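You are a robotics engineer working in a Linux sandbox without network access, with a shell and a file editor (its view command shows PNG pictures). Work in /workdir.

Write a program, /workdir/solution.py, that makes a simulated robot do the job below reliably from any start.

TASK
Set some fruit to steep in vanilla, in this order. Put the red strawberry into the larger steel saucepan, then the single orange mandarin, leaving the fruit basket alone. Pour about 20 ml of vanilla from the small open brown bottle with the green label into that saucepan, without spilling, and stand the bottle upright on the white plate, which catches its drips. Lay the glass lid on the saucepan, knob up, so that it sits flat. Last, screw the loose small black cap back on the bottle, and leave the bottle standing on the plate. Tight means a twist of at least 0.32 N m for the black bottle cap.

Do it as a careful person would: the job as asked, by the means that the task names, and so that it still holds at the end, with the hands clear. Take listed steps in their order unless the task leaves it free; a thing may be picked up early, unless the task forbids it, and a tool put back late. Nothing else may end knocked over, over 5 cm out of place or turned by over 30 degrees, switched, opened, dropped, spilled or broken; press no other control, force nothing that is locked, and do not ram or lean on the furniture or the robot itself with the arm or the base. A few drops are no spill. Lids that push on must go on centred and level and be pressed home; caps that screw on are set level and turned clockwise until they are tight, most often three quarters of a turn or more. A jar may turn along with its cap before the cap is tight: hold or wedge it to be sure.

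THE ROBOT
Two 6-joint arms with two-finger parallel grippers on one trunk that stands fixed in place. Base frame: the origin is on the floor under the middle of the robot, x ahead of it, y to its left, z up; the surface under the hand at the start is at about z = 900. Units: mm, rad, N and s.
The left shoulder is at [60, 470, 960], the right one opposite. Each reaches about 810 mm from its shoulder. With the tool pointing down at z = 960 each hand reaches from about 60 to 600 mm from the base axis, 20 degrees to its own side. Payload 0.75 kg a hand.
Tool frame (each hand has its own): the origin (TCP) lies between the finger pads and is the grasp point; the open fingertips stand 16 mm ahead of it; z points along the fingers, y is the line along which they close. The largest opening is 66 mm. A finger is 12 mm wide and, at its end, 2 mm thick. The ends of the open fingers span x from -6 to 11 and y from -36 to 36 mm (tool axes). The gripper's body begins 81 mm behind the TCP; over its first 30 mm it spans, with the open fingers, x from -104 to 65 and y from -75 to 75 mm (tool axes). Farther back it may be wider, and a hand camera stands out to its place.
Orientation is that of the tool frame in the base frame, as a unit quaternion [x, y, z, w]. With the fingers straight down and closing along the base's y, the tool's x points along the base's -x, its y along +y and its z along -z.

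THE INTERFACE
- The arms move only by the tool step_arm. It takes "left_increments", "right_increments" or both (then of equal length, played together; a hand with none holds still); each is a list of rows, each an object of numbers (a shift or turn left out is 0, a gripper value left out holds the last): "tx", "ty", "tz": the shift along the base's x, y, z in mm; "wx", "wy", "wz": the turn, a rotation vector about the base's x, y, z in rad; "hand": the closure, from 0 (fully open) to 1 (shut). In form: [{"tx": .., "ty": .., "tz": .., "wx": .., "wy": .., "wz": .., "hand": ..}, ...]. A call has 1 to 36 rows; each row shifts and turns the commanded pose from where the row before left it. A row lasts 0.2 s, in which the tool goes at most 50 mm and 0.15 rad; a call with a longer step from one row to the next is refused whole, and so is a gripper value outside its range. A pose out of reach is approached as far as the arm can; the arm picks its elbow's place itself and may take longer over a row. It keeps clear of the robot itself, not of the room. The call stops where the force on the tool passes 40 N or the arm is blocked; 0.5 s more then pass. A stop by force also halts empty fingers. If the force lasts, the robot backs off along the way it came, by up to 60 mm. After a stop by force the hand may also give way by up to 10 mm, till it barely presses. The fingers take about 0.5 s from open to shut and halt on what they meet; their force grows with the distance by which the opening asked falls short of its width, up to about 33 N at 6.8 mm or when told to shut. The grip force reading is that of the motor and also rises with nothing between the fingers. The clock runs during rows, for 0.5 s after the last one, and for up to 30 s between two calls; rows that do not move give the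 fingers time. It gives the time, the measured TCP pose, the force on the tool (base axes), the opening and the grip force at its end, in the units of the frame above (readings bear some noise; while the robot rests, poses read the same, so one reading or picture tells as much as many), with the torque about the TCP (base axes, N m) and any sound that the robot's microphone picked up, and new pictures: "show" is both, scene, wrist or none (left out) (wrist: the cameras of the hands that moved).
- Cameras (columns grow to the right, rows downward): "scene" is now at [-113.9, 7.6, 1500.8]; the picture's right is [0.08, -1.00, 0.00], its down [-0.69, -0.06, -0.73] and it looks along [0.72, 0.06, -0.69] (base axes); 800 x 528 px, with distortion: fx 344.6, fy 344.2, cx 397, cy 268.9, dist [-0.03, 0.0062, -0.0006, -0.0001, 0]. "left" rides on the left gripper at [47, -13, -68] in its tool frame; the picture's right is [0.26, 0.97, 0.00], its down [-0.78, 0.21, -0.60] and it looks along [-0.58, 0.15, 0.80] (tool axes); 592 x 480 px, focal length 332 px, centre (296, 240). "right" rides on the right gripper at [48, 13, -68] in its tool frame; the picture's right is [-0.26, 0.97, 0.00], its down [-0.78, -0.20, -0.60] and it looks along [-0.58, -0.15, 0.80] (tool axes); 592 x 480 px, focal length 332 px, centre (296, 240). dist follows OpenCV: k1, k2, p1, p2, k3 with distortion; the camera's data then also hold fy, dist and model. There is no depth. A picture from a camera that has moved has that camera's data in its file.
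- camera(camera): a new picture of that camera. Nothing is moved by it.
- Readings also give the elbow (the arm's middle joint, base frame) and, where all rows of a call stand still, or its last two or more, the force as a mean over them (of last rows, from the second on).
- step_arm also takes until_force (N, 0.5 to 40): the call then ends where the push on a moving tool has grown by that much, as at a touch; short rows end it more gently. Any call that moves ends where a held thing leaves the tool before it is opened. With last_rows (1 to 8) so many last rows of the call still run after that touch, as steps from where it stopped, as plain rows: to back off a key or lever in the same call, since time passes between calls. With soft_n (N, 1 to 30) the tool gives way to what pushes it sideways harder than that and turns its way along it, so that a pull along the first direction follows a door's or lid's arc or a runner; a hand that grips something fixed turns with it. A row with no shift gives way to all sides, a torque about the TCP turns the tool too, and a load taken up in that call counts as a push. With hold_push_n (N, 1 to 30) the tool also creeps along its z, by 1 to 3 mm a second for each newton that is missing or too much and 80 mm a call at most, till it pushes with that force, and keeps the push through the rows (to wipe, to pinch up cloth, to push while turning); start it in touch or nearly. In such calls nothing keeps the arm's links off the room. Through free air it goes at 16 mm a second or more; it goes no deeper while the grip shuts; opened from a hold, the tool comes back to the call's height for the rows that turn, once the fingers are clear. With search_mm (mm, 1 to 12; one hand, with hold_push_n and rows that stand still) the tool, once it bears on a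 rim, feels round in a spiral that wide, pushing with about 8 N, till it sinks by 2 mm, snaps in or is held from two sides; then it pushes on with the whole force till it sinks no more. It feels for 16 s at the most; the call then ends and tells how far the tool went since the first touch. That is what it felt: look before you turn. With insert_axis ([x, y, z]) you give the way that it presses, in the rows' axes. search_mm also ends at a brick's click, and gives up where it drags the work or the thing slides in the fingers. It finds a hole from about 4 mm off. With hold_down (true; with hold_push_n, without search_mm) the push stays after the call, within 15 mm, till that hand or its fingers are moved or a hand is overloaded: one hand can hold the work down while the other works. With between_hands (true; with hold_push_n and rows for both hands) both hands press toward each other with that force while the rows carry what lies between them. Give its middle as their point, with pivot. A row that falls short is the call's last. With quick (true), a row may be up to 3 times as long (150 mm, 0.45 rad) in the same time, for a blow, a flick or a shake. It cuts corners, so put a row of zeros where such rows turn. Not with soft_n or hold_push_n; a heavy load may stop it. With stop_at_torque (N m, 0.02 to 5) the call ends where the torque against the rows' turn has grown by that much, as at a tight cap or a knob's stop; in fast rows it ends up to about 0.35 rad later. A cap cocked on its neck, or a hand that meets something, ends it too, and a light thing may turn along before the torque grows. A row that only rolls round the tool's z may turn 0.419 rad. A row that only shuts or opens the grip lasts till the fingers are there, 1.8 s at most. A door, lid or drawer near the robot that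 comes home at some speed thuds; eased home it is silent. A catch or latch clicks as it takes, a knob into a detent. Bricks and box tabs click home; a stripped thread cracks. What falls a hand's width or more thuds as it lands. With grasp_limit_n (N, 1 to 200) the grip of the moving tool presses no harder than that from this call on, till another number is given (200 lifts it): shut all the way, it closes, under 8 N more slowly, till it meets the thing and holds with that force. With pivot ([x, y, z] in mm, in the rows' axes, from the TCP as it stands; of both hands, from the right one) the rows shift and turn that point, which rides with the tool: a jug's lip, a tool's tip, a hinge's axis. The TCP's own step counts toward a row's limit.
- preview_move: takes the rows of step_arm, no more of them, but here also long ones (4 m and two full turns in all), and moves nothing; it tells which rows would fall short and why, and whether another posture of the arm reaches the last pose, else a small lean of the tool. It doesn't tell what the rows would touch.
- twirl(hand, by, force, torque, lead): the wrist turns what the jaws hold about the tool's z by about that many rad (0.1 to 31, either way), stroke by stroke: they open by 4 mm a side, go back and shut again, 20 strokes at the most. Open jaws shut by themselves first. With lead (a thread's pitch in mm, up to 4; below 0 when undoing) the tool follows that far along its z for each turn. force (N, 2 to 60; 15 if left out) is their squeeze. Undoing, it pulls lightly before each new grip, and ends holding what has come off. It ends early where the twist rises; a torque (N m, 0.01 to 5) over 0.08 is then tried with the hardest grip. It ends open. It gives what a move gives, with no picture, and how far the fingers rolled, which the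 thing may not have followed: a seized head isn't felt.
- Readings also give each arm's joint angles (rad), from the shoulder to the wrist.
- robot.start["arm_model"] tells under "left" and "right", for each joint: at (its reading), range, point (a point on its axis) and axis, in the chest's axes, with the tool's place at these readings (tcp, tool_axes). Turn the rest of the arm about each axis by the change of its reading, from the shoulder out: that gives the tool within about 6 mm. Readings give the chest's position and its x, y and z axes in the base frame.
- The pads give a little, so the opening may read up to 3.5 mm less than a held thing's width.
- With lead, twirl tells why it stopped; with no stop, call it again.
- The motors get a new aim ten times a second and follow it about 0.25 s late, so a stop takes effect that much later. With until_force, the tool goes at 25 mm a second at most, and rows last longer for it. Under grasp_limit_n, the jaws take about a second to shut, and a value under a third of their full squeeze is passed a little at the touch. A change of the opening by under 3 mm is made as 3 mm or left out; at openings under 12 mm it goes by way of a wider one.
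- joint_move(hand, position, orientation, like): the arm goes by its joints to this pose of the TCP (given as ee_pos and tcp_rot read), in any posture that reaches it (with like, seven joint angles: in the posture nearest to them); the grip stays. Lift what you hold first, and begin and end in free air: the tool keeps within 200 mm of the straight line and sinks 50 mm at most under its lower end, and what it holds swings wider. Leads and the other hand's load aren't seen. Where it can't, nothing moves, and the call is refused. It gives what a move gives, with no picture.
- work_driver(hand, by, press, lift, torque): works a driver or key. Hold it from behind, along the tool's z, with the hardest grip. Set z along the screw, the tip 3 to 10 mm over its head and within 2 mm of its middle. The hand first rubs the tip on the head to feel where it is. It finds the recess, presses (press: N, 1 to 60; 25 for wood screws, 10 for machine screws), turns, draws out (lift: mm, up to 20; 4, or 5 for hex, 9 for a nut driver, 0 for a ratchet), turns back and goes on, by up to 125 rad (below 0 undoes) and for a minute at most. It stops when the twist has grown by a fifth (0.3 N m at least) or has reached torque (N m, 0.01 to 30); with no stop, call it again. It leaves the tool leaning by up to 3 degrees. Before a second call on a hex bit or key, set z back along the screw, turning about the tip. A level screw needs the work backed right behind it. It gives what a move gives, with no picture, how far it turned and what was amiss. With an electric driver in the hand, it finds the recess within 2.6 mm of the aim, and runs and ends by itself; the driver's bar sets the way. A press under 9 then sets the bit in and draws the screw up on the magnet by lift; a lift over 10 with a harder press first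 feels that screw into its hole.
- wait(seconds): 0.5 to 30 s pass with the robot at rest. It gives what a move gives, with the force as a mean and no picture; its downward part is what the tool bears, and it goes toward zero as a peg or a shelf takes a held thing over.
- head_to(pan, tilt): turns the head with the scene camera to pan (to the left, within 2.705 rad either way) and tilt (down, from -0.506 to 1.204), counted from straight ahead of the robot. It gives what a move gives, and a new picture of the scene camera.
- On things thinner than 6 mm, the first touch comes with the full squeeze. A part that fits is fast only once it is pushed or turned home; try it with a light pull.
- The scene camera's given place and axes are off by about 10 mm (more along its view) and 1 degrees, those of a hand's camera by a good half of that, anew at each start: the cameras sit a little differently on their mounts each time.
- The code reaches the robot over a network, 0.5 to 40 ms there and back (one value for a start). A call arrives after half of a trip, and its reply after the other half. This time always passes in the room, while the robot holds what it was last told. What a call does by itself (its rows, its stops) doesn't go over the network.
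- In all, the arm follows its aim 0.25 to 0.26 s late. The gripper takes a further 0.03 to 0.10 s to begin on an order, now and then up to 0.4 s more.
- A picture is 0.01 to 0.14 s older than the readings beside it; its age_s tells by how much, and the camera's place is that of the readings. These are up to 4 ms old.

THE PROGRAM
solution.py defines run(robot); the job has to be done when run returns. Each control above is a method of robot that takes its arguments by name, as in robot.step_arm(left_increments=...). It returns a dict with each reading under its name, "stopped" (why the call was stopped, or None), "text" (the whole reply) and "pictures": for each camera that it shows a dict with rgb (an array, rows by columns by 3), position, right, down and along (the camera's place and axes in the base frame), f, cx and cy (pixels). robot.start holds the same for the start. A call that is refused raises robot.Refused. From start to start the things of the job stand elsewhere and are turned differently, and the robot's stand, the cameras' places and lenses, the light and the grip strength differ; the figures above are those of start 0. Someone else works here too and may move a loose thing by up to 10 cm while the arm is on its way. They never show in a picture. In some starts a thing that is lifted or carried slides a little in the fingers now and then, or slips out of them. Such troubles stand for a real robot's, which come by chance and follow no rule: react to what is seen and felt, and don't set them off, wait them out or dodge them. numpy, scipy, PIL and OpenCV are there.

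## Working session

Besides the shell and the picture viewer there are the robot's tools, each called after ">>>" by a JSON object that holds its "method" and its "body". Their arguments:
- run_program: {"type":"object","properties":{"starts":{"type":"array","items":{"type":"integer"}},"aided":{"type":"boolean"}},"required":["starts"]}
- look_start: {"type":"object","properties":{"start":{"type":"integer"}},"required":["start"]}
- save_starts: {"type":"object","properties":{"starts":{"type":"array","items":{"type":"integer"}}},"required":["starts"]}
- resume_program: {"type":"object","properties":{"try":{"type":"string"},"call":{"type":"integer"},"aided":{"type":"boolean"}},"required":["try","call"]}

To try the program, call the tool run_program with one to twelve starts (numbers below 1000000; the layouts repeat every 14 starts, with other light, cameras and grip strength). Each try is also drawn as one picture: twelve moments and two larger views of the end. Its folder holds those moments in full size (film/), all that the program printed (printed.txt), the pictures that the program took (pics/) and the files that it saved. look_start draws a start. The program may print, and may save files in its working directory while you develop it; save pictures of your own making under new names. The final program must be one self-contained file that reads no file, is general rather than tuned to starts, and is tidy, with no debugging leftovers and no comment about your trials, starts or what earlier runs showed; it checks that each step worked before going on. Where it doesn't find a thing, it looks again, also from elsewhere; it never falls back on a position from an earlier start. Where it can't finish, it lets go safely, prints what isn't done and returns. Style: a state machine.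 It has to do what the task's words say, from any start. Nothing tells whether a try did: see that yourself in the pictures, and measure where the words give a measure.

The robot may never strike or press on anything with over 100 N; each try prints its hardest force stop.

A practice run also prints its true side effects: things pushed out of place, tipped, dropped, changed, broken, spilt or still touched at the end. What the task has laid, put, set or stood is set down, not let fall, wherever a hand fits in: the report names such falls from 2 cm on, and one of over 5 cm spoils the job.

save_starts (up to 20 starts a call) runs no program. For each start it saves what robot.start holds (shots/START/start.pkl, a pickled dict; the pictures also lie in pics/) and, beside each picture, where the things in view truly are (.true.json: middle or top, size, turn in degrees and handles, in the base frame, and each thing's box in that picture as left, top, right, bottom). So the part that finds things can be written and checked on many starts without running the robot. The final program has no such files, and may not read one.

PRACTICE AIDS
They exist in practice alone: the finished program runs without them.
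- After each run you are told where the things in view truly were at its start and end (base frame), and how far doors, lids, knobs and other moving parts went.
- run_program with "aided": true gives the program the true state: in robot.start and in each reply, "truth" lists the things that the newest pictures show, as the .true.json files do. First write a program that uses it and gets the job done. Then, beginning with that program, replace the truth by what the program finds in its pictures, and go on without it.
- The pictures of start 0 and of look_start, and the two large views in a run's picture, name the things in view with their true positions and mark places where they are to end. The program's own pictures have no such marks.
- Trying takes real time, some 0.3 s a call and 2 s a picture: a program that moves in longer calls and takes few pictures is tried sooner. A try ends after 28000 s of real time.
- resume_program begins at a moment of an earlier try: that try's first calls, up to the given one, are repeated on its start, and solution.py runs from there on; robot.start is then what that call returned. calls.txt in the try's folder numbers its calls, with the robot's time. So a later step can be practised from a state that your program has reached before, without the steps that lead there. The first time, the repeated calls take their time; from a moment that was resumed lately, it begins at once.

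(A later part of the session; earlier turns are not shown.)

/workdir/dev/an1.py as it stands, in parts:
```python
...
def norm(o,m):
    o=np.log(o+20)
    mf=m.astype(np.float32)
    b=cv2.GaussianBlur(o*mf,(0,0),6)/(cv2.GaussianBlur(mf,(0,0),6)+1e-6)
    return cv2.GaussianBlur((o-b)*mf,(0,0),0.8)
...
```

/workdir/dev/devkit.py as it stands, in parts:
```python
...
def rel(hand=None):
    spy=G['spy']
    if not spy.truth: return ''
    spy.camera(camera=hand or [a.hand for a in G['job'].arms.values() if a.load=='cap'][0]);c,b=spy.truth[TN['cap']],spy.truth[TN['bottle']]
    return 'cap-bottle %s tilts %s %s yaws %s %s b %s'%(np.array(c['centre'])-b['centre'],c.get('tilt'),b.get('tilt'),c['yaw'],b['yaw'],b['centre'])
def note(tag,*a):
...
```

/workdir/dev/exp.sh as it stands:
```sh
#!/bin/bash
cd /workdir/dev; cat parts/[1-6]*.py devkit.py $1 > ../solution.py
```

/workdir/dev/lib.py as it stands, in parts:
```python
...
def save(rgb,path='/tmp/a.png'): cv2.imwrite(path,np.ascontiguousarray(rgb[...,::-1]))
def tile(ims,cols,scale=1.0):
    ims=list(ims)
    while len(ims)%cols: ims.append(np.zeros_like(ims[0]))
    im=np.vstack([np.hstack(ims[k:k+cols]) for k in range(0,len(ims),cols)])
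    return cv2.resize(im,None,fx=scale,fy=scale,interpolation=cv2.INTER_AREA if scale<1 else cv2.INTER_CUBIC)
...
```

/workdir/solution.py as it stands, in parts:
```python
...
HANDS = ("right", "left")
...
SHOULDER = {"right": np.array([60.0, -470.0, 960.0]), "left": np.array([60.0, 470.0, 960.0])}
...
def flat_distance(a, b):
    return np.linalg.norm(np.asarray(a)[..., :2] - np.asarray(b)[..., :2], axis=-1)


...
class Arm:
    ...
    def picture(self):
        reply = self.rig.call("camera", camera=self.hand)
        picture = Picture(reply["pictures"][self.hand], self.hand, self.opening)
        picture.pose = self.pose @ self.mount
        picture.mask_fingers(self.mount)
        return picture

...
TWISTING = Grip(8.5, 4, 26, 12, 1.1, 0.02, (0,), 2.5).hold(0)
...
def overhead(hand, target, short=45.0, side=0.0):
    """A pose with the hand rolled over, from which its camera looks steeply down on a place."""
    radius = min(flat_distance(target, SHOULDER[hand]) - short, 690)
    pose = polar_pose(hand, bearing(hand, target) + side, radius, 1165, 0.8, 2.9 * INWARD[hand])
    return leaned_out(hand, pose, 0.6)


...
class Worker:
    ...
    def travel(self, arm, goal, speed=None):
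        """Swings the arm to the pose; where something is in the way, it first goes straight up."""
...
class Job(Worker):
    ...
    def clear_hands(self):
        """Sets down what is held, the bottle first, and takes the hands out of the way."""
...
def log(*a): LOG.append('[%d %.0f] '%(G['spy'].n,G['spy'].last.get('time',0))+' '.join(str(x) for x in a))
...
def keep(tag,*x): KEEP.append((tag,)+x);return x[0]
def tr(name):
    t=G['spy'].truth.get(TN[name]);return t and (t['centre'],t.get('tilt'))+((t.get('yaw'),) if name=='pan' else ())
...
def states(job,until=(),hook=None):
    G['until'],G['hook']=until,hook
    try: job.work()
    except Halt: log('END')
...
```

>>> {"method": "resume_program", "body": {"try": "045_start32", "call": 302, "aided": true}}

```text
start 32: the program ran to its end; ended at 545 s after 72 calls; force stops 0; side effects: none; picture: runs/047_start32/film.png
truly, at the start (base frame, mm): strawberry middle [427.0, -158.0, 922.0], turned -178.0 degrees; saucepan middle [693.0, 30.0, 949.0], turned 0.0 degrees; mandarin middle [580.0, 200.0, 923.0], turned -90.0 degrees; vanilla extract bottle middle [509.0, -198.0, 962.0], turned -155.0 degrees; side plate middle [395.0, -10.0, 910.0], turned -90.0 degrees; saucepan lid middle [441.0, 251.0, 929.0], turned 87.0 degrees; silicone spatula middle [430.0, 500.0, 906.0], turned -90.0 degrees; ramekin middle [650.0, -410.0, 923.0], turned -90.0 degrees; hob power key middle [644.0, 505.0, 903.0], slid to -0.0 (shut 0.0, open 2.0); hob plus key middle [644.0, 542.0, 903.0], slid to -0.0 (shut 0.0, open 2.0); hob minus key middle [644.0, 570.0, 903.0], slid to -0.0 (shut 0.0, open 2.0)
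truly, at the end (base frame, mm): saucepan middle [658.0, 46.0, 949.0], turned -3.0 degrees; mandarin middle [615.0, 30.0, 935.0], turned 147.0 degrees; vanilla extract bottle middle [392.0, -9.0, 968.0], turned -135.0 degrees; side plate middle [394.0, -10.0, 910.0], turned -91.0 degrees; saucepan lid middle [575.0, 51.0, 1015.0], turned 171.0 degrees; silicone spatula middle [430.0, 500.0, 906.0], turned -90.0 degrees; ramekin middle [650.0, -410.0, 923.0], turned -90.0 degrees; hob power key middle [644.0, 505.0, 903.0], slid to -0.0 (shut 0.0, open 2.0); hob plus key middle [644.0, 542.0, 903.0], slid to -0.0 (shut 0.0, open 2.0); hob minus key middle [644.0, 570.0, 903.0], slid to -0.0 (shut 0.0, open 2.0); back right ring key middle [644.0, 607.0, 903.0], slid to -0.0 (shut 0.0, open 2.0); top baking drawer middle [495.0, 365.0, 756.0], slid to 0.0 (shut 0.0, open 380.0); front right ring key middle [644.0, 633.0, 903.0], slid to -0.0 (shut 0.0, open 2.0); black bottle cap middle [392.0, -9.0, 1025.0], turned -88.0 degrees; whisk middle [730.0, -290.0, 927.0], turned 3.0 degrees
truly, parts that move: hob power key slides from 0 (shut) to 2 (open) mm: -0 at the start, -0 to -0 on the way, -0 at the end; hob plus key slides from 0 (shut) to 2 (open) mm: -0 at the start, -0 to -0 on the way, -0 at the end; hob minus key slides from 0 (shut) to 2 (open) mm: -0 at the start, -0 to -0 on the way, -0 at the end; top baking drawer slides from 0 (shut) to 380 (open) mm: 0 at the start, 0 to 0 on the way, 0 at the end; back right ring key slides from 0 (shut) to 2 (open) mm: -0 at the start, -0 to -0 on the way, -0 at the end; front right ring key slides from 0 (shut) to 2 (open) mm: -0 at the start, -0 to -0 on the way, -0 at the end
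Done, with about 20 ml poured.
[368 537] ([521.0, 71.0, 921.0], 104) ([611.0, 20.0, 935.0], 88)
[370 540] ([538.0, 46.0, 921.0], 99) ([611.0, 25.0, 934.0], 94)
[372 542] ([551.0, 1.0, 922.0], 100) ([618.0, 33.0, 934.0], 94)
[374 545] ([562.0, 0.0, 921.0], 95) ([615.0, 30.0, 934.0], 92)
sim 545 s, real 1196 s
```

```bash
cd /workdir/dev; cat ../runs/047_start32/log.txt | grep -E "FRUIT|stroke|seating|STOP|STATE" | sed 's/cap-bottle//; s/tilts//; s/stopped in//; s/twist 0.00 ->//' | cut -c1-125
```

```text
[302 431] STATE seat_cap
[303 434] FRUIT strawberry [620.0, 82.0, 920.0] 113 -165.0 real/sim 0.0
[303 434] FRUIT mandarin [601.0, 13.0, 928.0] 0 -47.0 real/sim 0.0
[306 444] FRUIT strawberry [620.0, 82.0, 920.0] 113 -165.0 real/sim 0.0
[306 444] FRUIT mandarin [601.0, 13.0, 928.0] 0 -47.0 real/sim 0.0
[315 452] FRUIT strawberry [620.0, 82.0, 920.0] 113 -165.0 real/sim 3.0
[315 452] FRUIT mandarin [601.0, 13.0, 928.0] 0 -47.0 real/sim 3.0
[320 455]   seating [ 0.7 -1.8 -1.2]  [-3. -2. 70.]  5 3 yaws 178.0 -131.0 b [367.0, -44.0, 969.0]
[323 458]   seating [ -0.8  -1.  -15.4]  [-1. -2. 59.]  2 2 yaws 178.0 -131.0 b [367.0, -44.0, 969.0]
[324 460] STATE tighten_cap
[325 460] FRUIT strawberry [616.0, 76.0, 924.0] 112 -131.0 real/sim 0.0
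[325 460] FRUIT mandarin [591.0, 35.0, 931.0] 2 -43.0 real/sim 0.0
[330 469] FRUIT strawberry [600.0, 99.0, 921.0] 105 116.0 real/sim 12.6
[330 469] FRUIT mandarin [608.0, 17.0, 936.0] 44 11.0 real/sim 12.6
[331 469]   stroke q5 -1.53 w 25.4  0.09  [-3. -2. 59.]  3 3 yaws 110.0 -132.0 b [366.0, -47.0, 972.0] False
[337 480] FRUIT strawberry [554.0, 84.0, 928.0] 4 -125.0 real/sim 10.5
[337 480] FRUIT mandarin [590.0, 22.0, 929.0] 4 24.0 real/sim 10.5
[338 480]   stroke q5 -1.53 w 25.1  0.09  [-2. -2. 58.]  3 3 yaws 42.0 -132.0 b [365.0, -46.0, 969.0] False
[344 493] FRUIT strawberry [557.0, 106.0, 921.0] 104 -3.0 real/sim 11.8
[344 493] FRUIT mandarin [585.0, 61.0, 929.0] 5 31.0 real/sim 11.8
[345 493]   stroke q5 -1.53 w 25.7  0.08  [-2. -2. 58.]  3 3 yaws -26.0 -132.0 b [365.0, -47.0, 971.0] False
[351 504] FRUIT strawberry [567.0, 105.0, 923.0] 92 76.0 real/sim 13.9
[351 504] FRUIT mandarin [620.0, 48.0, 931.0] 10 44.0 real/sim 13.9
[352 504]   stroke q5 -1.56 w 25.4  0.60  [-1. -2. 57.]  3 3 yaws -88.0 -134.0 b [364.0, -46.0, 969.0] False
[354 505]   stroke q5 -1.54 w 25.4  0.63  [-1. -2. 57.]  3 3 yaws -89.0 -134.0 b [364.0, -46.0, 969.0] False
[354 505] STATE leave_bottle
[357 513] FRUIT strawberry [616.0, 98.0, 922.0] 103 -138.0 real/sim 17.6
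[357 513] FRUIT mandarin [598.0, 24.0, 935.0] 22 104.0 real/sim 17.6
[361 520] STATE inspect
[362 526] FRUIT strawberry [605.0, 92.0, 921.0] 103 176.0 real/sim 15.2
[362 526] FRUIT mandarin [593.0, 17.0, 934.0] 94 151.0 real/sim 15.2
[366 534] FRUIT strawberry [544.0, 73.0, 923.0] 101 16.0 real/sim 16.7
[366 534] FRUIT mandarin [604.0, 12.0, 935.0] 95 158.0 real/sim 16.7
[373 545] FRUIT strawberry [561.0, 1.0, 922.0] 96 32.0 real/sim 0.0
[373 545] FRUIT mandarin [616.0, 30.0, 935.0] 92 147.0 real/sim 0.0
```

```bash
cd /workdir/dev
cat > e29.py <<'E'
def body(job,spy):
    states(job)
    pan=job.room.places['pan']
    arm=job.arms[min(HANDS,key=lambda h:flat_distance(pan,SHOULDER[h]))]
    job.travel(arm,overhead(arm.hand,pan))
    last,calm=None,0
    for i in range(40):
        p=arm.picture();now=np.array([tr('strawberry')[0],tr('mandarin')[0]]);keep('calm',p,pan,now,spy.n)
        if last is not None:
            d=np.linalg.norm(now-last,axis=1);log('CALM',d);calm=calm+1 if d.max()<1.5 else 0
        if calm>=2: break
        last=now;spy.wait(seconds=2.5)
    print('watched',i)
    job.clear_hands()
E
./exp.sh e29.py; python -c "import ast;ast.parse(open('/workdir/solution.py').read())"
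```

```text
(no output)
```

>>> {"method": "run_program", "body": {"starts": [28,29,33,34,35,36], "aided": true}}

```text
start 28: the program ran to its end; ended at 631 s after 413 calls; force stops 7, the hardest at 40 N; side effects: none; picture: runs/048_start28/film.png
truly, at the start (base frame, mm): strawberry middle [351.0, -232.0, 922.0], turned 55.0 degrees; saucepan middle [693.0, 30.0, 949.0], turned 0.0 degrees; mandarin middle [563.0, 234.0, 923.0], turned -156.0 degrees; vanilla extract bottle middle [431.0, -210.0, 962.0], turned -119.0 degrees; side plate middle [395.0, -10.0, 910.0], turned -90.0 degrees; saucepan lid middle [401.0, 246.0, 929.0], turned -12.0 degrees; silicone spatula middle [430.0, 500.0, 906.0], turned -90.0 degrees; black bottle cap middle [395.0, -62.0, 914.0], turned -90.0 degrees
truly, at the end (base frame, mm): strawberry middle [543.0, 80.0, 921.0], turned 68.0 degrees; saucepan middle [652.0, 38.0, 949.0], turned -5.0 degrees; mandarin middle [595.0, 86.0, 934.0], turned 177.0 degrees; vanilla extract bottle middle [397.0, -9.0, 968.0], turned -139.0 degrees; side plate middle [395.0, -10.0, 910.0], turned -90.0 degrees; saucepan lid middle [569.0, 45.0, 1016.0], turned 68.0 degrees; silicone spatula middle [430.0, 500.0, 906.0], turned -90.0 degrees; ramekin middle [650.0, -410.0, 923.0], turned -90.0 degrees; hob minus key middle [644.0, 570.0, 903.0], slid to -0.0 (shut 0.0, open 2.0); back right ring key middle [644.0, 607.0, 903.0], slid to -0.0 (shut 0.0, open 2.0); whisk middle [730.0, -290.0, 927.0], turned 3.0 degrees; black bottle cap middle [397.0, -9.0, 1025.0], turned -160.0 degrees; top baking drawer middle [495.0, 365.0, 756.0], slid to 0.0 (shut 0.0, open 380.0)
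truly, parts that move: hob power key slides from 0 (shut) to 2 (open) mm: -0 at the start, -0 to -0 on the way, -0 at the end; hob plus key slides from 0 (shut) to 2 (open) mm: -0 at the start, -0 to -0 on the way, -0 at the end; hob minus key slides from 0 (shut) to 2 (open) mm: -0 at the start, -0 to -0 on the way, -0 at the end; back right ring key slides from 0 (shut) to 2 (open) mm: -0 at the start, -0 to -0 on the way, -0 at the end; top baking drawer slides from 0 (shut) to 380 (open) mm: 0 at the start, 0 to 0 on the way, 0 at the end; dial turns from 0 (shut) to 355 (open) degrees: 0 at the start, 0 to 0 on the way, 0 at the end; back left ring key slides from 0 (shut) to 2 (open) mm: -0 at the start, -0 to -0 on the way, -0 at the end; second baking drawer slides from 0 (shut) to 380 (open) mm: 0 at the start, 0 to 0 on the way, 0 at the end
Done, with about 20 ml poured.
watched 2
sim 631 s, real 1662 s

start 29: the program did not end by itself; ended at 562 s after 381 calls; force stops 0; side effects: vanilla bottle is still touched; picture: runs/048_start29/film.png
truly, at the start (base frame, mm): strawberry middle [339.0, -162.0, 922.0], turned 32.0 degrees; saucepan middle [714.0, 128.0, 949.0], turned -7.0 degrees; mandarin middle [580.0, 300.0, 923.0], turned -90.0 degrees; vanilla extract bottle middle [408.0, -121.0, 962.0], turned 107.0 degrees; side plate middle [373.0, 76.0, 910.0], turned 176.0 degrees; saucepan lid middle [399.0, 334.0, 929.0], turned 1.0 degrees; black bottle cap middle [321.0, 80.0, 914.0], turned 176.0 degrees
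truly, at the end (base frame, mm): saucepan middle [714.0, 127.0, 949.0], turned -7.0 degrees; vanilla extract bottle middle [372.0, 75.0, 968.0], turned 136.0 degrees; side plate middle [373.0, 76.0, 910.0], turned 176.0 degrees; saucepan lid middle [632.0, 137.0, 1015.0], turned 70.0 degrees; black bottle cap middle [372.0, 76.0, 1027.0], turned -142.0 degrees; spoon middle [690.0, -35.0, 909.0], turned 2.0 degrees; teaspoon middle [680.0, -100.0, 907.0], turned -4.0 degrees; whisk middle [730.0, -190.0, 927.0], turned 3.0 degrees
truly, parts that move: top baking drawer slides from 0 (shut) to 380 (open) mm: 0 at the start, 0 to 0 on the way, 0 at the end; dial turns from 0 (shut) to 355 (open) degrees: 0 at the start, 0 to 0 on the way, 0 at the end; hob power key slides from 0 (shut) to 2 (open) mm: -0 at the start, -0 to -0 on the way, -0 at the end; second baking drawer slides from 0 (shut) to 380 (open) mm: 0 at the start, 0 to 0 on the way, 0 at the end
pour: the bottle has slid down in the fingers
pour: too little vanilla shows in the pan

start 33: the program ran to its end; ended at 622 s after 409 calls; force stops 0; side effects: none; picture: runs/048_start33/film.png
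truly, at the start (base frame, mm): strawberry middle [297.0, -224.0, 922.0], turned -14.0 degrees; saucepan middle [693.0, 30.0, 949.0], turned 0.0 degrees; mandarin middle [563.0, 228.0, 923.0], turned -78.0 degrees; vanilla extract bottle middle [460.0, -255.0, 962.0], turned -167.0 degrees; side plate middle [373.0, -12.0, 910.0], turned 4.0 degrees; saucepan lid middle [383.0, 231.0, 929.0], turned 80.0 degrees; silicone spatula middle [430.0, 500.0, 906.0], turned -90.0 degrees; black bottle cap middle [425.0, -8.0, 914.0], turned 4.0 degrees; hob power key middle [644.0, 505.0, 903.0], slid to -0.0 (shut 0.0, open 2.0); hob plus key middle [644.0, 542.0, 903.0], slid to -0.0 (shut 0.0, open 2.0); hob minus key middle [644.0, 570.0, 903.0], slid to -0.0 (shut 0.0, open 2.0); back right ring key middle [644.0, 607.0, 903.0], slid to -0.0 (shut 0.0, open 2.0)
truly, at the end (base frame, mm): strawberry middle [569.0, -5.0, 920.0], turned 43.0 degrees; saucepan middle [654.0, 43.0, 949.0], turned -5.0 degrees; mandarin middle [544.0, 38.0, 934.0], turned -10.0 degrees; vanilla extract bottle middle [374.0, -11.0, 968.0], turned -132.0 degrees; side plate middle [373.0, -12.0, 910.0], turned 4.0 degrees; saucepan lid middle [571.0, 49.0, 1015.0], turned 164.0 degrees; silicone spatula middle [430.0, 500.0, 906.0], turned -90.0 degrees; ramekin middle [650.0, -410.0, 923.0], turned -90.0 degrees; hob power key middle [644.0, 505.0, 903.0], slid to -0.0 (shut 0.0, open 2.0); hob plus key middle [644.0, 542.0, 903.0], slid to -0.0 (shut 0.0, open 2.0); hob minus key middle [644.0, 570.0, 903.0], slid to -0.0 (shut 0.0, open 2.0); back right ring key middle [644.0, 607.0, 903.0], slid to -0.0 (shut 0.0, open 2.0); black bottle cap middle [374.0, -11.0, 1025.0], turned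 -92.0 degrees; top baking drawer middle [495.0, 365.0, 756.0], slid to 0.0 (shut 0.0, open 380.0); whisk middle [730.0, -290.0, 927.0], turned 3.0 degrees; front right ring key middle [644.0, 633.0, 903.0], slid to -0.0 (shut 0.0, open 2.0)
truly, parts that move: hob power key slides from 0 (shut) to 2 (open) mm: -0 at the start, -0 to -0 on the way, -0 at the end; hob plus key slides from 0 (shut) to 2 (open) mm: -0 at the start, -0 to -0 on the way, -0 at the end; hob minus key slides from 0 (shut) to 2 (open) mm: -0 at the start, -0 to -0 on the way, -0 at the end; back right ring key slides from 0 (shut) to 2 (open) mm: -0 at the start, -0 to -0 on the way, -0 at the end; top baking drawer slides from 0 (shut) to 380 (open) mm: 0 at the start, 0 to 0 on the way, 0 at the end; front right ring key slides from 0 (shut) to 2 (open) mm: -0 at the start, -0 to -0 on the way, -0 at the end; back left ring key slides from 0 (shut) to 2 (open) mm: -0 at the start, -0 to -0 on the way, -0 at the end; dial turns from 0 (shut) to 355 (open) degrees: 0 at the start, 0 to 0 on the way, 0 at the end
lay_lid: the lid is not to be seen over the pan
Done, with about 20 ml poured.
watched 2
sim 622 s, real 1687 s

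start 34: the program ran to its end; ended at 584 s after 380 calls; force stops 5, the hardest at 40 N; side effects: mandarin was let fall 2 cm into its place; picture: runs/048_start34/film.png
truly, at the start (base frame, mm): strawberry middle [356.0, -222.0, 922.0], turned -83.0 degrees; saucepan middle [693.0, 80.0, 949.0], turned 0.0 degrees; mandarin middle [555.0, 316.0, 923.0], turned -46.0 degrees; vanilla extract bottle middle [525.0, -216.0, 962.0], turned 75.0 degrees; side plate middle [360.0, 42.0, 910.0], turned 92.0 degrees; saucepan lid middle [387.0, 278.0, 929.0], turned -170.0 degrees; silicone spatula middle [430.0, 550.0, 906.0], turned -90.0 degrees; hob power key middle [644.0, 555.0, 903.0], slid to -0.0 (shut 0.0, open 2.0); ramekin middle [650.0, -360.0, 923.0], turned -90.0 degrees; hob plus key middle [644.0, 592.0, 903.0], slid to -0.0 (shut 0.0, open 2.0); top baking drawer middle [495.0, 415.0, 756.0], slid to 0.0 (shut 0.0, open 380.0); black bottle cap middle [358.0, 94.0, 914.0], turned 92.0 degrees
truly, at the end (base frame, mm): strawberry middle [539.0, 105.0, 921.0], turned 55.0 degrees; saucepan middle [683.0, 85.0, 949.0], turned -2.0 degrees; mandarin middle [563.0, 58.0, 934.0], turned -53.0 degrees; vanilla extract bottle middle [359.0, 41.0, 968.0], turned 101.0 degrees; side plate middle [360.0, 42.0, 910.0], turned 92.0 degrees; saucepan lid middle [600.0, 87.0, 1016.0], turned 160.0 degrees; silicone spatula middle [430.0, 550.0, 906.0], turned -90.0 degrees; ramekin middle [650.0, -360.0, 923.0], turned -90.0 degrees; black bottle cap middle [359.0, 41.0, 1025.0], turned 88.0 degrees; top baking drawer middle [495.0, 415.0, 756.0], slid to 0.0 (shut 0.0, open 380.0); measuring cup middle [704.0, 303.0, 928.0],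 turned -125.0 degrees
truly, parts that move: hob power key slides from 0 (shut) to 2 (open) mm: -0 at the start, -0 to -0 on the way, -0 at the end; hob plus key slides from 0 (shut) to 2 (open) mm: -0 at the start, -0 to -0 on the way, -0 at the end; top baking drawer slides from 0 (shut) to 380 (open) mm: 0 at the start, 0 to 0 on the way, 0 at the end; dial turns from 0 (shut) to 355 (open) degrees: 0 at the start, 0 to 0 on the way, 0 at the end; hob minus key slides from 0 (shut) to 2 (open) mm: -0 at the start, -0 to -0 on the way, -0 at the end; second baking drawer slides from 0 (shut) to 380 (open) mm: 0 at the start, 0 to 0 on the way, 0 at the end
Done, with about 20 ml poured.
watched 2
sim 584 s, real 2131 s

start 35: the program did not end by itself; ended at 366 s after 247 calls; force stops 4, the hardest at 40 N; side effects: saucepan lid is still touched; picture: runs/048_start35/film.png
truly, at the start (base frame, mm): strawberry middle [330.0, -232.0, 922.0], turned 114.0 degrees; saucepan middle [698.0, 15.0, 949.0], turned -1.0 degrees; mandarin middle [556.0, 245.0, 923.0], turned 94.0 degrees; vanilla extract bottle middle [470.0, -316.0, 962.0], turned 145.0 degrees; side plate middle [377.0, -18.0, 910.0], turned 177.0 degrees; saucepan lid middle [400.0, 228.0, 929.0], turned -4.0 degrees; silicone spatula middle [430.0, 500.0, 906.0], turned -90.0 degrees; hob power key middle [644.0, 505.0, 903.0], slid to -0.0 (shut 0.0, open 2.0); ramekin middle [650.0, -410.0, 923.0], turned -90.0 degrees; hob plus key middle [644.0, 542.0, 903.0], slid to -0.0 (shut 0.0, open 2.0); hob minus key middle [644.0, 570.0, 903.0], slid to -0.0 (shut 0.0, open 2.0); back right ring key middle [644.0, 607.0, 903.0], slid to -0.0 (shut 0.0, open 2.0)
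truly, at the end (base frame, mm): strawberry middle [571.0, 89.0, 921.0], turned 158.0 degrees; saucepan middle [657.0, 24.0, 949.0], turned -6.0 degrees; mandarin middle [628.0, 34.0, 934.0], turned 102.0 degrees; vanilla extract bottle middle [402.0, 8.0, 968.0], turned -156.0 degrees; side plate middle [377.0, -18.0, 910.0], turned 177.0 degrees; saucepan lid middle [416.0, 251.0, 1068.0], turned 0.0 degrees; silicone spatula middle [430.0, 500.0, 906.0], turned -90.0 degrees; spoon middle [690.0, -135.0, 909.0], turned 2.0 degrees; teaspoon middle [680.0, -200.0, 907.0], turned -4.0 degrees; black bottle cap middle [325.0, -15.0, 914.0], turned 177.0 degrees; measuring cup middle [704.0, 253.0, 928.0], turned -125.0 degrees; whisk middle [730.0, -290.0, 927.0], turned 3.0 degrees; top baking drawer middle [495.0, 365.0, 756.0], slid to 0.0 (shut 0.0, open 380.0); hob power key middle [644.0, 505.0, 903.0], slid to -0.0 (shut 0.0, open 2.0); dial middle [890.0, -150.0, 948.0], turned to 0.0 degrees (shut 0.0, open 355.0); hob plus key middle [644.0, 542.0, 903.0], slid to -0.0 (shut 0.0, open 2.0)
truly, parts that move: hob power key slides from 0 (shut) to 2 (open) mm: -0 at the start, -0 to -0 on the way, -0 at the end; hob plus key slides from 0 (shut) to 2 (open) mm: -0 at the start, -0 to -0 on the way, -0 at the end; hob minus key slides from 0 (shut) to 2 (open) mm: -0 at the start, -0 to -0 on the way, -0 at the end; back right ring key slides from 0 (shut) to 2 (open) mm: -0 at the start, -0 to -0 on the way, -0 at the end; top baking drawer slides from 0 (shut) to 380 (open) mm: 0 at the start, 0 to 0 on the way, 0 at the end; back left ring key slides from 0 (shut) to 2 (open) mm: -0 at the start, -0 to -0 on the way, -0 at the end; dial turns from 0 (shut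) to 355 (open) degrees: 0 at the start, 0 to 0 on the way, 0 at the end; second baking drawer slides from 0 (shut) to 380 (open) mm: 0 at the start, 0 to 0 on the way, 0 at the end

start 36: the program ran to its end; ended at 592 s after 390 calls; force stops 0; side effects: mandarin was let fall 2 cm into its place; picture: runs/048_start36/film.png
truly, at the start (base frame, mm): strawberry middle [424.0, -285.0, 922.0], turned -128.0 degrees; saucepan middle [693.0, -20.0, 949.0], turned 0.0 degrees; mandarin middle [569.0, 125.0, 923.0], turned 4.0 degrees; vanilla extract bottle middle [541.0, -335.0, 962.0], turned 170.0 degrees; side plate middle [373.0, -114.0, 910.0], turned 18.0 degrees; saucepan lid middle [390.0, 205.0, 929.0], turned 176.0 degrees; silicone spatula middle [430.0, 450.0, 906.0], turned -90.0 degrees; black bottle cap middle [422.0, -98.0, 914.0], turned 18.0 degrees
truly, at the end (base frame, mm): saucepan middle [654.0, -32.0, 949.0], turned 5.0 degrees; mandarin middle [567.0, 10.0, 934.0], turned 94.0 degrees; vanilla extract bottle middle [372.0, -115.0, 968.0], turned -162.0 degrees; side plate middle [373.0, -114.0, 910.0], turned 18.0 degrees; saucepan lid middle [572.0, -39.0, 1016.0], turned 85.0 degrees; silicone spatula middle [430.0, 450.0, 906.0], turned -90.0 degrees; black bottle cap middle [372.0, -115.0, 1025.0], turned 174.0 degrees; ramekin middle [650.0, -460.0, 923.0], turned -90.0 degrees; whisk middle [730.0, -340.0, 927.0], turned 3.0 degrees; top baking drawer middle [495.0, 315.0, 756.0], slid to 0.0 (shut 0.0, open 380.0)
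truly, parts that move: hob power key slides from 0 (shut) to 2 (open) mm: -0 at the start, -0 to -0 on the way, -0 at the end; hob plus key slides from 0 (shut) to 2 (open) mm: -0 at the start, -0 to -0 on the way, -0 at the end; hob minus key slides from 0 (shut) to 2 (open) mm: -0 at the start, -0 to -0 on the way, -0 at the end; top baking drawer slides from 0 (shut) to 380 (open) mm: 0 at the start, 0 to 0 on the way, 0 at the end; dial turns from 0 (shut) to 355 (open) degrees: 0 at the start, 0 to 0 on the way, 0 at the end; back right ring key slides from 0 (shut) to 2 (open) mm: -0 at the start, -0 to -0 on the way, -0 at the end; second baking drawer slides from 0 (shut) to 380 (open) mm: 0 at the start, 0 to 0 on the way, 0 at the end
Done, with about 20 ml poured.
watched 2
sim 592 s, real 1665 s
```

```bash
cd /workdir/runs; for s in 29 35; do echo == $s; ls -la --time-style=full-iso 048_start$s | grep -v state_ | head -12; ls -la --time-style=full-iso 048_start$s/state_* | tail -2; tail -3 048_start$s/calls.txt; cat 048_start$s/printed.txt; ls -lat --time-style=full-iso 048_start$s/pics | head -3;  ls -lat --time-style=full-iso 048_start$s/pics | tail -2; done; free -m; df -h /workdir /tmp | cat; cat /sys/fs/cgroup/memory.events /sys/fs/cgroup/memory.max /sys/fs/cgroup/memory.peak 2>/dev/null; dmesg 2>/dev/null | tail -5; ps aux --sort=-rss | head -5 | cut -c1-150
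```

```text
== 29
total 22308
drwxr-xr-x   4 agent agent     4096 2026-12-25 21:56:53.098922379 +0000 .
drwxr-xr-x 115 agent agent     4096 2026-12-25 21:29:57.382854231 +0000 ..
-rw-r--r--   1 agent agent     7526 1970-01-01 00:00:00.000000000 +0000 calls.txt
drwxr-xr-x   2 agent agent     4096 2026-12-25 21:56:53.022922376 +0000 film
-rw-r--r--   1 agent agent  1566391 1970-01-01 00:00:00.000000000 +0000 film.png
-rw-r--r--   1 agent agent 20948759 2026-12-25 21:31:18.714857661 +0000 map.pkl
drwxr-xr-x   2 agent agent    12288 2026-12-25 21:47:01.345587029 +0000 pics
-rw-r--r--   1 agent agent       88 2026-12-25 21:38:16.442875281 +0000 printed.txt
-rw-r--r--   1 agent agent   130453 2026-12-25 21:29:23.942996796 +0000 solution.py
-rw-r--r-- 1 agent agent 5154 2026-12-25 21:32:23.898613781 +0000 048_start29/state_76.pkl
-rw-r--r-- 1 agent agent 5154 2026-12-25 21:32:45.819424790 +0000 048_start29/state_86.pkl
379 560.0 s step_arm
380 561.0 s step_arm
381 561.9 s step_arm
pour: the bottle has slid down in the fingers
pour: too little vanilla shows in the pan
total 62860
drwxr-xr-x 4 agent agent   4096 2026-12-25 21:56:53.098922379 +0000 ..
drwxr-xr-x 2 agent agent  12288 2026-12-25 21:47:01.345587029 +0000 .
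-rw-r--r-- 1 agent agent    197 1970-01-01 00:00:00.000000000 +0000 411_left.json
-rw-r--r-- 1 agent agent 408346 1970-01-01 00:00:00.000000000 +0000 411_left.png
== 35
total 22540
drwxr-xr-x   4 agent agent     4096 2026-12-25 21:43:46.106889185 +0000 .
drwxr-xr-x 115 agent agent     4096 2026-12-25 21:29:57.382854231 +0000 ..
-rw-r--r--   1 agent agent     4813 1970-01-01 00:00:00.000000000 +0000 calls.txt
drwxr-xr-x   2 agent agent     4096 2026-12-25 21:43:45.950889179 +0000 film
-rw-r--r--   1 agent agent  1680503 1970-01-01 00:00:00.000000000 +0000 film.png
-rw-r--r--   1 agent agent 21133719 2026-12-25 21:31:18.182857639 +0000 map.pkl
drwxr-xr-x   2 agent agent    12288 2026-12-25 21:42:43.967521938 +0000 pics
-rw-r--r--   1 agent agent        0 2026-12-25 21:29:23.921924851 +0000 printed.txt
-rw-r--r--   1 agent agent   130453 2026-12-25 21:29:23.576839945 +0000 solution.py
-rw-r--r-- 1 agent agent 5208 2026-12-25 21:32:25.813662290 +0000 048_start35/state_81.pkl
-rw-r--r-- 1 agent agent 5209 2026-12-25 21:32:50.742210931 +0000 048_start35/state_94.pkl
245 360.5 s step_arm
246 365.8 s step_arm
247 365.9 s camera
total 48176
drwxr-xr-x 4 agent agent   4096 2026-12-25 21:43:46.106889185 +0000 ..
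drwxr-xr-x 2 agent agent  12288 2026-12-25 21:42:43.967521938 +0000 .
-rw-r--r-- 1 agent agent    196 1970-01-01 00:00:00.000000000 +0000 277_right.json
-rw-r--r-- 1 agent agent 429881 1970-01-01 00:00:00.000000000 +0000 277_right.png
               total        used        free      shared  buff/cache   available
Mem:            3984         318        3524          13         374        3666
Swap:              0           0           0
Filesystem      Size  Used Avail Use% Mounted on
/dev/vda        252G   11G   72G  13% /
/dev/vda        252G   11G   72G  13% /
USER       PID %CPU %MEM    VSZ   RSS TTY      STAT START   TIME COMMAND
root         1  0.3  0.3  67280 14352 ?        S<Ll 11:00   2:31 /process_api --firecracker-init --addr 0.0.0.0:2024 --max-ws-buffer-size 32768 --bloc
agent    14892  0.0  0.1   7112  4236 ?        R    22:09   0:00 ps aux --sort=-rss
agent    14860  0.0  0.0   6132  3352 ?        S    22:09   0:00 bash /dev/fd/3
```

```bash
cd /workdir/dev; cat parts/30_map.py; cat parts/10_geometry.py
```

```text
# ----------------------------------------------------------------------------------------------
# The speckles of the counter as a map, which tells where a hand camera truly is
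# ----------------------------------------------------------------------------------------------

MAP_LOW, MAP_HIGH = np.array([200.0, -800.0]), np.array([950.0, 850.0])
POSE_SPREAD = np.array([5.0, 5.0, 5.0, 0.04, 0.04, 0.04])


class Speckles:
    """Features of the counter: places, directions, descriptors and how blurred each was seen."""

    def __init__(self, xy=np.zeros((0, 2)), angle=(), look=np.zeros((0, 128), np.float32), blur=()):
        self.xy, self.angle, self.look, self.blur = xy, np.array(angle), look, np.array(blur)

    def __getitem__(self, index):
        return Speckles(self.xy[index], self.angle[index], self.look[index], self.blur[index])

    def __add__(self, other):
        return Speckles(np.r_[self.xy, other.xy], np.r_[self.angle, other.angle],
                        np.r_[self.look, other.look], np.r_[self.blur, other.blur])

    def points(self):
        return np.c_[self.xy, np.full(len(self.xy), COUNTER)]


def pixel_footprint(picture, points):
    """How many mm of the counter one pixel covers at these points, in the worse direction."""
    offset = points - picture.pose.p
    depth = offset @ picture.pose.R[:, 2]
    size = depth / picture.f * np.linalg.norm(offset, axis=-1) / max(picture.pose.p[2] - COUNTER, 1)
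    return np.where(depth > 10, size, np.inf)


def find_speckles(picture):
    """SIFT features of the picture laid flat on the counter at 1 mm a pixel."""
    grid = np.mgrid[MAP_LOW[0]:MAP_HIGH[0]:10, MAP_LOW[1]:MAP_HIGH[1]:10, COUNTER:COUNTER + 1]
    grid = grid.reshape(3, -1).T
    grid = grid[(pixel_footprint(picture, grid) < 2.2) & picture.shows(picture.project(grid))]
    if len(grid) < 15:
        return Speckles()
    low = grid[:, :2].min(0) - 10
    size = (grid[:, :2].max(0) + 10 - low).astype(int)
    fine = picture.from_above(picture.grey, COUNTER, low - 1 / 3, 3 * size, 1 / 3)
    flat = np.log(cv2.resize(fine, tuple(size), interpolation=cv2.INTER_AREA) + 20)
    rows, columns = np.indices(flat.shape)
    points = np.stack([columns + low[0], rows + low[1], np.full(flat.shape, COUNTER)], -1)
    valid = picture.from_above(picture.clear.astype(np.float32), COUNTER, low, size, 1.0) > 0.99
    valid = (valid & (pixel_footprint(picture, points) < 2.2)).astype(np.float32)
    mean = cv2.GaussianBlur(flat * valid, (0, 0), 6) / (cv2.GaussianBlur(valid, (0, 0), 6) + 1e-6)
    detail = cv2.GaussianBlur((flat - mean) * valid, (0, 0), 0.7)
    contrast = 30 / max(1.48 * np.median(np.abs(detail[valid > 0])), 0.02)
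    image = np.clip(detail * contrast + 100, 0, 255).astype(np.uint8)
    sift = cv2.SIFT_create(3500, contrastThreshold=0.025, enable_precise_upscale=True)
    keys, looks = sift.detectAndCompute(image, cv2.erode(valid.astype(np.uint8), np.ones((9, 9))))
    if looks is None:
        return Speckles()
    found = Speckles(np.array([k.pt for k in keys]) + low, [k.angle for k in keys], looks)
    found.blur = pixel_footprint(picture, found.points())
    return found


def match_speckles(a, b, gate):
    """Index pairs of features that look alike and agree on one distortion of the counter."""
    first, second = [], []
    if len(a.xy) and len(b.xy):
        cells = np.floor(a.xy / 60).astype(int)
        for cell in np.unique(cells, axis=0):
            i = np.flatnonzero(np.all(cells == cell, 1))
            j = np.flatnonzero(np.all(np.abs(b.xy - (cell + 0.5) * 60) < 30 + gate, 1))
            if len(j) < 2:
                continue
            unlike = 2 * 512.0**2 - 2 * a.look[i] @ b.look[j].T
            unlike[np.abs((a.angle[i, None] - b.angle[j] + 180) % 360 - 180) > 25] = 1e7
            best = j[unlike.argmin(1)]
            elsewhere = flat_distance(b.xy[best, None], b.xy[j]) > 2
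            good = unlike.min(1) < np.minimum(0.62 * np.where(elsewhere, unlike, 1e7).min(1), 260**2)
            first.extend(i[good])
            second.extend(best[good])
    first, second = np.array(first, int), np.array(second, int)
    if len(first) >= 12:
        warp, agree = cv2.findHomography(a.xy[first], b.xy[second], cv2.USAC_MAGSAC, 1.0)
        if warp is not None and agree.sum() >= 12:
            return first[agree.ravel() > 0], second[agree.ravel() > 0]
    return first[:0], second[:0]


def counter_jacobian(picture, points):
    """How the counter points that pixels look at move when the camera's pose is nudged."""
    arm = points - picture.pose.p
    moves = np.zeros((len(points), 3, 6))
    moves[:, :, :3] = np.eye(3)
    moves[:, :, 3:] = np.cross(np.eye(3), arm[:, None]).transpose(0, 2, 1)
    return moves[:, :2] - (arm[:, :2] / arm[:, 2:])[:, :, None] * moves[:, 2:]


class CounterMap:
    def __init__(self, pictures):
        """Adjusts the poses of overlapping pictures till they agree on the counter."""
        guesses = [picture.pose for picture in pictures]
        for gate in (70, 6):
            found = [find_speckles(picture) for picture in pictures]
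            pixels = [picture.project(own.points()) for picture, own in zip(pictures, found)]
            links = []
            for a in range(len(pictures)):
                for b in range(a):
                    i, j = match_speckles(found[a], found[b], gate)
                    if len(i):
                        noise = 0.1 + 0.15 * np.hypot(found[a].blur[i], found[b].blur[j])
                        links.append((a, b, pixels[a][i], pixels[b][j], noise))
            self.adjust(pictures, guesses, links)
        self.speckles = Speckles()
        for index, (picture, own, uv) in enumerate(zip(pictures, found, pixels)):
            picture.located = sum(len(link[4]) for link in links if index in link[:2]) > 60
            if picture.located:
                own.xy = picture.on_level(uv)[:, :2]
                self.speckles += own

    @staticmethod
    def adjust(pictures, guesses, links):
        for tolerance in (100, 100, 20, 8, 3, 2, 2, 2):
            weight = np.tile(POSE_SPREAD**-2, len(pictures))
            normal = np.diag(weight)
            pull = weight * np.concatenate([p.pose.step_to(g) for p, g in zip(pictures, guesses)])
            for a, b, uv_a, uv_b, noise in links:
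                at_a, at_b = pictures[a].on_level(uv_a), pictures[b].on_level(uv_b)
                gap = (at_b - at_a)[:, :2] / noise[:, None]
                J = np.concatenate([counter_jacobian(pictures[a], at_a),
                                    -counter_jacobian(pictures[b], at_b)], 2) / noise[:, None, None]
                # Gaps count relative to the cameras' height, or the map would gain by shrinking.
                height = pictures[a].pose.p[2] + pictures[b].pose.p[2] - 2 * COUNTER
                J[:, :, [2, 8]] += gap[:, :, None] / height
                trust = 1 / (1 + (gap**2).sum(1) / tolerance**2)
                index = np.r_[6 * a:6 * a + 6, 6 * b:6 * b + 6]
                normal[np.ix_(index, index)] += np.einsum("n,nij,nik->jk", trust, J, J)
                pull[index] += np.einsum("n,nij,ni->j", trust, J, gap)
            for picture, step in zip(pictures, np.linalg.solve(normal, pull).reshape(-1, 6)):
                picture.pose = picture.pose.nudged(step)

    def rescale(self, pictures, factor):
        """Grows the map, and the pictures' poses with it, about its middle."""
        middle = at_height(self.speckles.xy.mean(0), COUNTER)
        self.speckles.xy = middle[:2] + factor * (self.speckles.xy - middle[:2])
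        for picture in pictures:
            picture.pose = Pose(middle + factor * (picture.pose.p - middle), picture.pose.R)

    def locate(self, picture):
        """Corrects the picture's guessed pose; what it shows for the first time joins the map."""
        guess = picture.pose
        own = find_speckles(picture)
        uv = picture.project(own.points())
        i, j = match_speckles(own, self.speckles, 40)
        if not len(i):
            return
        noise = 0.1 + 0.15 * np.hypot(own.blur[i], self.speckles.blur[j])
        for tolerance in (100, 100, 10, 3, 2, 2):
            points = picture.on_level(uv[i])
            gap = (self.speckles.xy[j] - points[:, :2]) / noise[:, None]
            J = counter_jacobian(picture, points) / noise[:, None, None]
            trust = 1 / (1 + (gap**2).sum(1) / tolerance**2)
            normal = np.diag(POSE_SPREAD**-2) + np.einsum("n,nij,nik->jk", trust, J, J)
            pull = picture.pose.step_to(guess) / POSE_SPREAD**2 + np.einsum("n,nij,ni->j", trust, J, gap)
            picture.pose = picture.pose.nudged(np.linalg.solve(normal, pull))
        picture.spread = np.sqrt(np.diag(np.linalg.inv(normal)))
        picture.matches = len(i)
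        picture.located = (np.sum(trust > 0.4) >= 12 and np.all(picture.spread < POSE_SPREAD / 5)
                           and np.all(np.abs(guess.step_to(picture.pose)) < 4 * POSE_SPREAD))
        if not picture.located:
            picture.pose = guess
        elif np.all(picture.spread < POSE_SPREAD / 40):
            own.xy = picture.on_level(uv)[:, :2]
            self.speckles += own[cKDTree(own.xy[i]).query(own.xy)[0] > 8]


import copy

import cv2
import numpy as np
from scipy.ndimage import map_coordinates
from scipy.optimize import least_squares
from scipy.spatial import cKDTree
from scipy.spatial.transform import Rotation

# ----------------------------------------------------------------------------------------------
# Geometry and kinematics (mm, rad)
# ----------------------------------------------------------------------------------------------

HANDS = ("right", "left")
INWARD = {"right": 1.0, "left": -1.0}
OTHER = {"right": "left", "left": "right"}
SHOULDER = {"right": np.array([60.0, -470.0, 960.0]), "left": np.array([60.0, 470.0, 960.0])}
UPPER_ARM, FOREARM, HAND_LENGTH, UPPER_BEND = 305.9, 300.0, 199.7, 0.1965
JOINT_LOW = np.array([-3.0, -1.75, 0.42, -3.0, -1.78, -3.02])
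JOINT_HIGH = np.array([3.0, 1.17, 3.0, 3.0, 2.16, 3.02])
FULL_SPAN, EASY_SPAN = UPPER_ARM + FOREARM - 7, 550.0    # from shoulder to wrist
MAX_OPENING = 66.0
COUNTER = 900.0
UP = np.array([0.0, 0.0, 1.0])


class Trouble(Exception):
    """A step did not work."""


def unit(v):
    return v / np.linalg.norm(v, axis=-1, keepdims=True)


def rot(vector):
    return Rotation.from_rotvec(vector).as_matrix()


def rotvec(matrix):
    return Rotation.from_matrix(matrix).as_rotvec()


def rot_y(a):
    return np.array([[np.cos(a), 0, np.sin(a)], [0, 1, 0], [-np.sin(a), 0, np.cos(a)]])


def rot_z(a):
    return np.array([[np.cos(a), -np.sin(a), 0], [np.sin(a), np.cos(a), 0], [0, 0, 1]])


def heading(a):
    return np.array([np.cos(a), np.sin(a), 0.0])


def at_height(point, z):
    return np.array([point[0], point[1], z], float)


def flat_distance(a, b):
    return np.linalg.norm(np.asarray(a)[..., :2] - np.asarray(b)[..., :2], axis=-1)


def angle_between(a, b):
    return np.arccos(np.clip(unit(a) @ unit(b), -1, 1))


class Pose:
    """A rigid transform: position p and axes R."""

    def __init__(self, p=(0.0, 0.0, 0.0), R=np.eye(3)):
        self.p, self.R = np.array(p, float), np.array(R, float)

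    def __matmul__(self, other):
        return Pose(self.p + self.R @ other.p, self.R @ other.R)

    def inverse(self):
        return Pose(-self.R.T @ self.p, self.R.T)

    def place(self, points):
        return np.asarray(points, float) @ self.R.T + self.p

    def local(self, points):
        return (np.asarray(points, float) - self.p) @ self.R

    def shifted(self, offset):
        return Pose(self.p + offset, self.R)

    def nudged(self, step):
        """Shifted by step[:3] and turned about its own origin by step[3:]."""
        return Pose(self.p + step[:3], rot(step[3:]) @ self.R)

    def turned(self, vector, pivot):
        return Pose(pivot + rot(vector) @ (self.p - pivot), rot(vector) @ self.R)

    def step_to(self, other):
        return np.r_[other.p - self.p, rotvec(other.R @ self.R.T)]


def tool_axes(yaw, tilt, roll=0.0):
    """Fingers down, leaning forward by tilt toward the heading yaw, rolled about themselves."""
    return rot_z(yaw) @ rot_y(np.pi - tilt) @ rot_z(roll)


def bearing(hand, point):
    """The heading from a shoulder to a point."""
    return np.arctan2(point[1] - SHOULDER[hand][1], point[0] - SHOULDER[hand][0])


def polar_pose(hand, yaw, radius, z, tilt, roll=0.0):
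    return Pose(at_height(SHOULDER[hand] + radius * heading(yaw), z), tool_axes(yaw, tilt, roll))


def arm_chain(hand, q):
    """Elbow, wrist and tool pose at the joint angles q."""
    elbow = SHOULDER[hand] + UPPER_ARM * (rot_z(q[0]) @ rot_y(q[1] + UPPER_BEND))[:, 2]
    forearm = rot_z(q[0]) @ rot_y(q[1] + q[2])
    wrist = elbow + FOREARM * forearm[:, 2]
    axes = forearm @ rot_z(q[3]) @ rot_y(q[4]) @ rot_z(q[5])
    return elbow, wrist, Pose(wrist + HAND_LENGTH * axes[:, 2], axes)


def forward(hand, q):
    return arm_chain(hand, q)[2]


def inverse(hand, pose, slack=0.0):
    """Joint angles (elbow up, wrist bent down) for a tool pose, or None beyond the limits."""
    wrist = pose.p - HAND_LENGTH * pose.R[:, 2] - SHOULDER[hand]
    length = np.linalg.norm(wrist)
    if not 100 < length < UPPER_ARM + FOREARM:
        return None
    yaw = np.arctan2(wrist[1], wrist[0])
    lean = np.arctan2(np.hypot(wrist[0], wrist[1]), wrist[2])
    upper = lean - np.arccos((UPPER_ARM**2 + length**2 - FOREARM**2) / (2 * UPPER_ARM * length))
    fore = lean + np.arccos((FOREARM**2 + length**2 - UPPER_ARM**2) / (2 * FOREARM * length))
    W = (rot_z(yaw) @ rot_y(fore)).T @ pose.R
    q = np.array([yaw, upper - UPPER_BEND, fore - upper + UPPER_BEND, np.arctan2(W[1, 2], W[0, 2]),
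                  np.arccos(np.clip(W[2, 2], -1, 1)), np.arctan2(W[2, 1], -W[2, 0])])
    margin = slack * np.array([0.03, 0.03, 0.15, 0.03, 0.03, 0.03])
    return q if np.all((q > JOINT_LOW - margin) & (q < JOINT_HIGH + margin)) else None


def span(hand, pose):
    """The distance from shoulder to wrist."""
    return np.linalg.norm(pose.p - HAND_LENGTH * pose.R[:, 2] - SHOULDER[hand])


def read_joints(reply, hand):
    q = np.array(reply[hand + "_joint angles"], float)[[0, 1, 3, 4, 5, 6]]
    return q * np.where([1, 0, 0, 1, 0, 1], INWARD[hand], 1.0)
```

```bash
cd /workdir/dev; sed -n '/STATE take_lid/,/STATE take_cap/p' ../runs/048_start33/log.txt | grep -v FRUIT | cut -c1-170; ls ../runs/048_start29/state_* | sed 's/.*state_//; s/.pkl//' | sort -n | tr '\n' ' '; ls ../runs/048_start29/pics/*.png | sed 's/.*pics.//; s/.png//' | awk -F_ '$1>150 && $1<330' | tr '\n' ' '
```

```text
[221 326] STATE take_lid
[226 336]     fit lid [378.1 231.6 900. ] [378.2 231.7 900. ] 0.77 0.91
[226 336]   sight lid [378.2 231.7 900. ] truth ([383.0, 231.0, 929.0], 0) [1613]
[229 341]   align lid True [-0.9 -1.4 -0.8] [ 0.2 -0.  -0. ] 0.83 1.00 ([383.0, 231.0, 929.0], 0)
[230 343]   settled left [-1.2  0.1  0.2] [-0.1 -0.4  0.5] 0
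[232 344]   align lid False [ 1. -0.  1.] [-0.4 -0.1  0. ] 0.73 1.00 ([383.0, 231.0, 929.0], 0)
[233 345]   settled left [ 0.7  0.5 -0.6] [ 0.1  0.3 -0. ] 1
[234 347]   took lid left w39.8 tilt 48 [ 0.7  0.5 -0.3] [ 0.1  0.3 -0.1]
[236 349]   hold lid w39.8 [-0.3  0.2  0.6] [ 0.  -0.4 -0. ] 0.76 0.74 True ([383.0, 232.0, 980.0], 0)
[236 349] STATE lay_lid
[241 358]     fit pan [566.3  52.4 900. ] [566.2  52.3 900. ] 0.87 0.82
[241 358]   sight pan [566.2  52.3 900. ] truth ([654.0, 43.0, 949.0], 0, -5.0) [1677]
[243 363]   lid seen [ -5.3  -1.8 107. ] [-3.6  0.1  0. ] 0.42 0.61 ([564.0, 52.0, 1037.0], 6)
[243 363] TROUBLE lay_lid the lid is not to be seen over the pan
[243 363] STATE recover
[245 367] STATE lay_lid
[249 378]     fit pan [566.2  52.3 900. ] [566.7  52.6 900. ] 0.96 0.81
[249 378]   sight pan [566.7  52.6 900. ] truth ([654.0, 43.0, 949.0], 0, -5.0) [773]
[253 388]     fit pan [566.7  52.6 900. ] [566.2  52.3 900. ] 0.88 0.81
[253 388]   sight pan [566.2  52.3 900. ] truth ([654.0, 43.0, 949.0], 0, -5.0) [2080]
[255 392]   lid seen [ -3.2   2.  122. ] [-1.6 -0.5  0. ] 0.58 0.57 ([566.0, 54.0, 1048.0], 7)
[261 400]   settled left [0.  0.5 0.8] [-0.1 -0.   0. ] 4
[262 400]   lid seen [-0.8 -2.1 96.5] [-3.3  0.   0. ] 0.69 0.61 ([569.0, 50.0, 1024.0], 5)
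[268 406]   settled left [-0.3 -0.2 -0.3] [-0.2 -0.2  0.2] 4
[269 406]   lid seen [ 2.   3.1 96.9] [-0.5 -1.6  0. ] 0.81 0.60 ([572.0, 53.0, 1027.0], 2)
[271 410]   settled left [0.5 0.1 0.4] [ 0.2  0.2 -0.1] 1
[272 410]   lid seen [-1.4  0.4 97.9] [-0.1 -0.5  0. ] 0.72 0.59 ([569.0, 51.0, 1028.0], 1)
[278 416]   settled left [-0.3  0.5 -1.6] [-0.4 -0.2  0.1] 4
[279 416]   lid seen [ 0.   1.8 99.2] [0.2 0.3 0. ] 0.70 0.59 ([571.0, 52.0, 1029.0], 1)
[280 418]   settled left [-0.4 -0.3  1.7] [-0.1 -0.2 -0.1] 0
[281 420]   lowered lid [-0.3 -0.9  2.4] [-0.1  0.2 -0.1]
[282 420]   lid seen [ 1.  -0.8 85.6] [ 0.1 -0.2  0. ] 0.80 0.62 ([572.0, 49.0, 1016.0], 0)
[285 424]   lid seen [ 1.  -0.7 85.1] [ 0.3 -0.3  0. ] 0.92 0.77 ([571.0, 49.0, 1015.0], 0)
[285 424] STATE take_cap
43 63 76 86 100 110 126 133 136 150 230 233 280 292 304 325 338 354 371 162_right 163_scene 166_left 169_left 174_left 175_left 180_right 182_scene 185_right 186_left 192_right 194_right 196_right 198_right 200_right 202_right 204_right 206_right 208_right 210_right 212_right 214_right 217_right 219_right 221_right 223_right 225_right 227_right 229_right 231_right 233_right 235_right 237_right 239_right 241_right 243_right 245_right 247_right 249_right 252_right 254_right 258_right 263_left 267_right 269_scene 272_right 273_left 278_right 281_right 283_right 285_right 287_right 289_right 291_right 293_right 295_right 297_right 299_right 301_right 305_right 311_right 313_right 314_right 316_scene 318_left 323_left 325_left 326_scene 328_left 
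```

```bash
cd /workdir/dev; python - <<'E'
from lib import *
d='/workdir/runs/048_start29/pics/'
ims=[]
for n in (194,243,247,249,252,254,258,281,297,299,301,305):
    im=cv2.imread(d+'%d_right.png'%n)[...,::-1];im=(255*(im/255.)**0.7).astype(np.uint8)[:300,:360].copy();cv2.putText(im,str(n),(3,20),0,0.7,(255,255,0),2);ims.append(im)
save(tile(ims,4))
E
```

```text
(no output)
```

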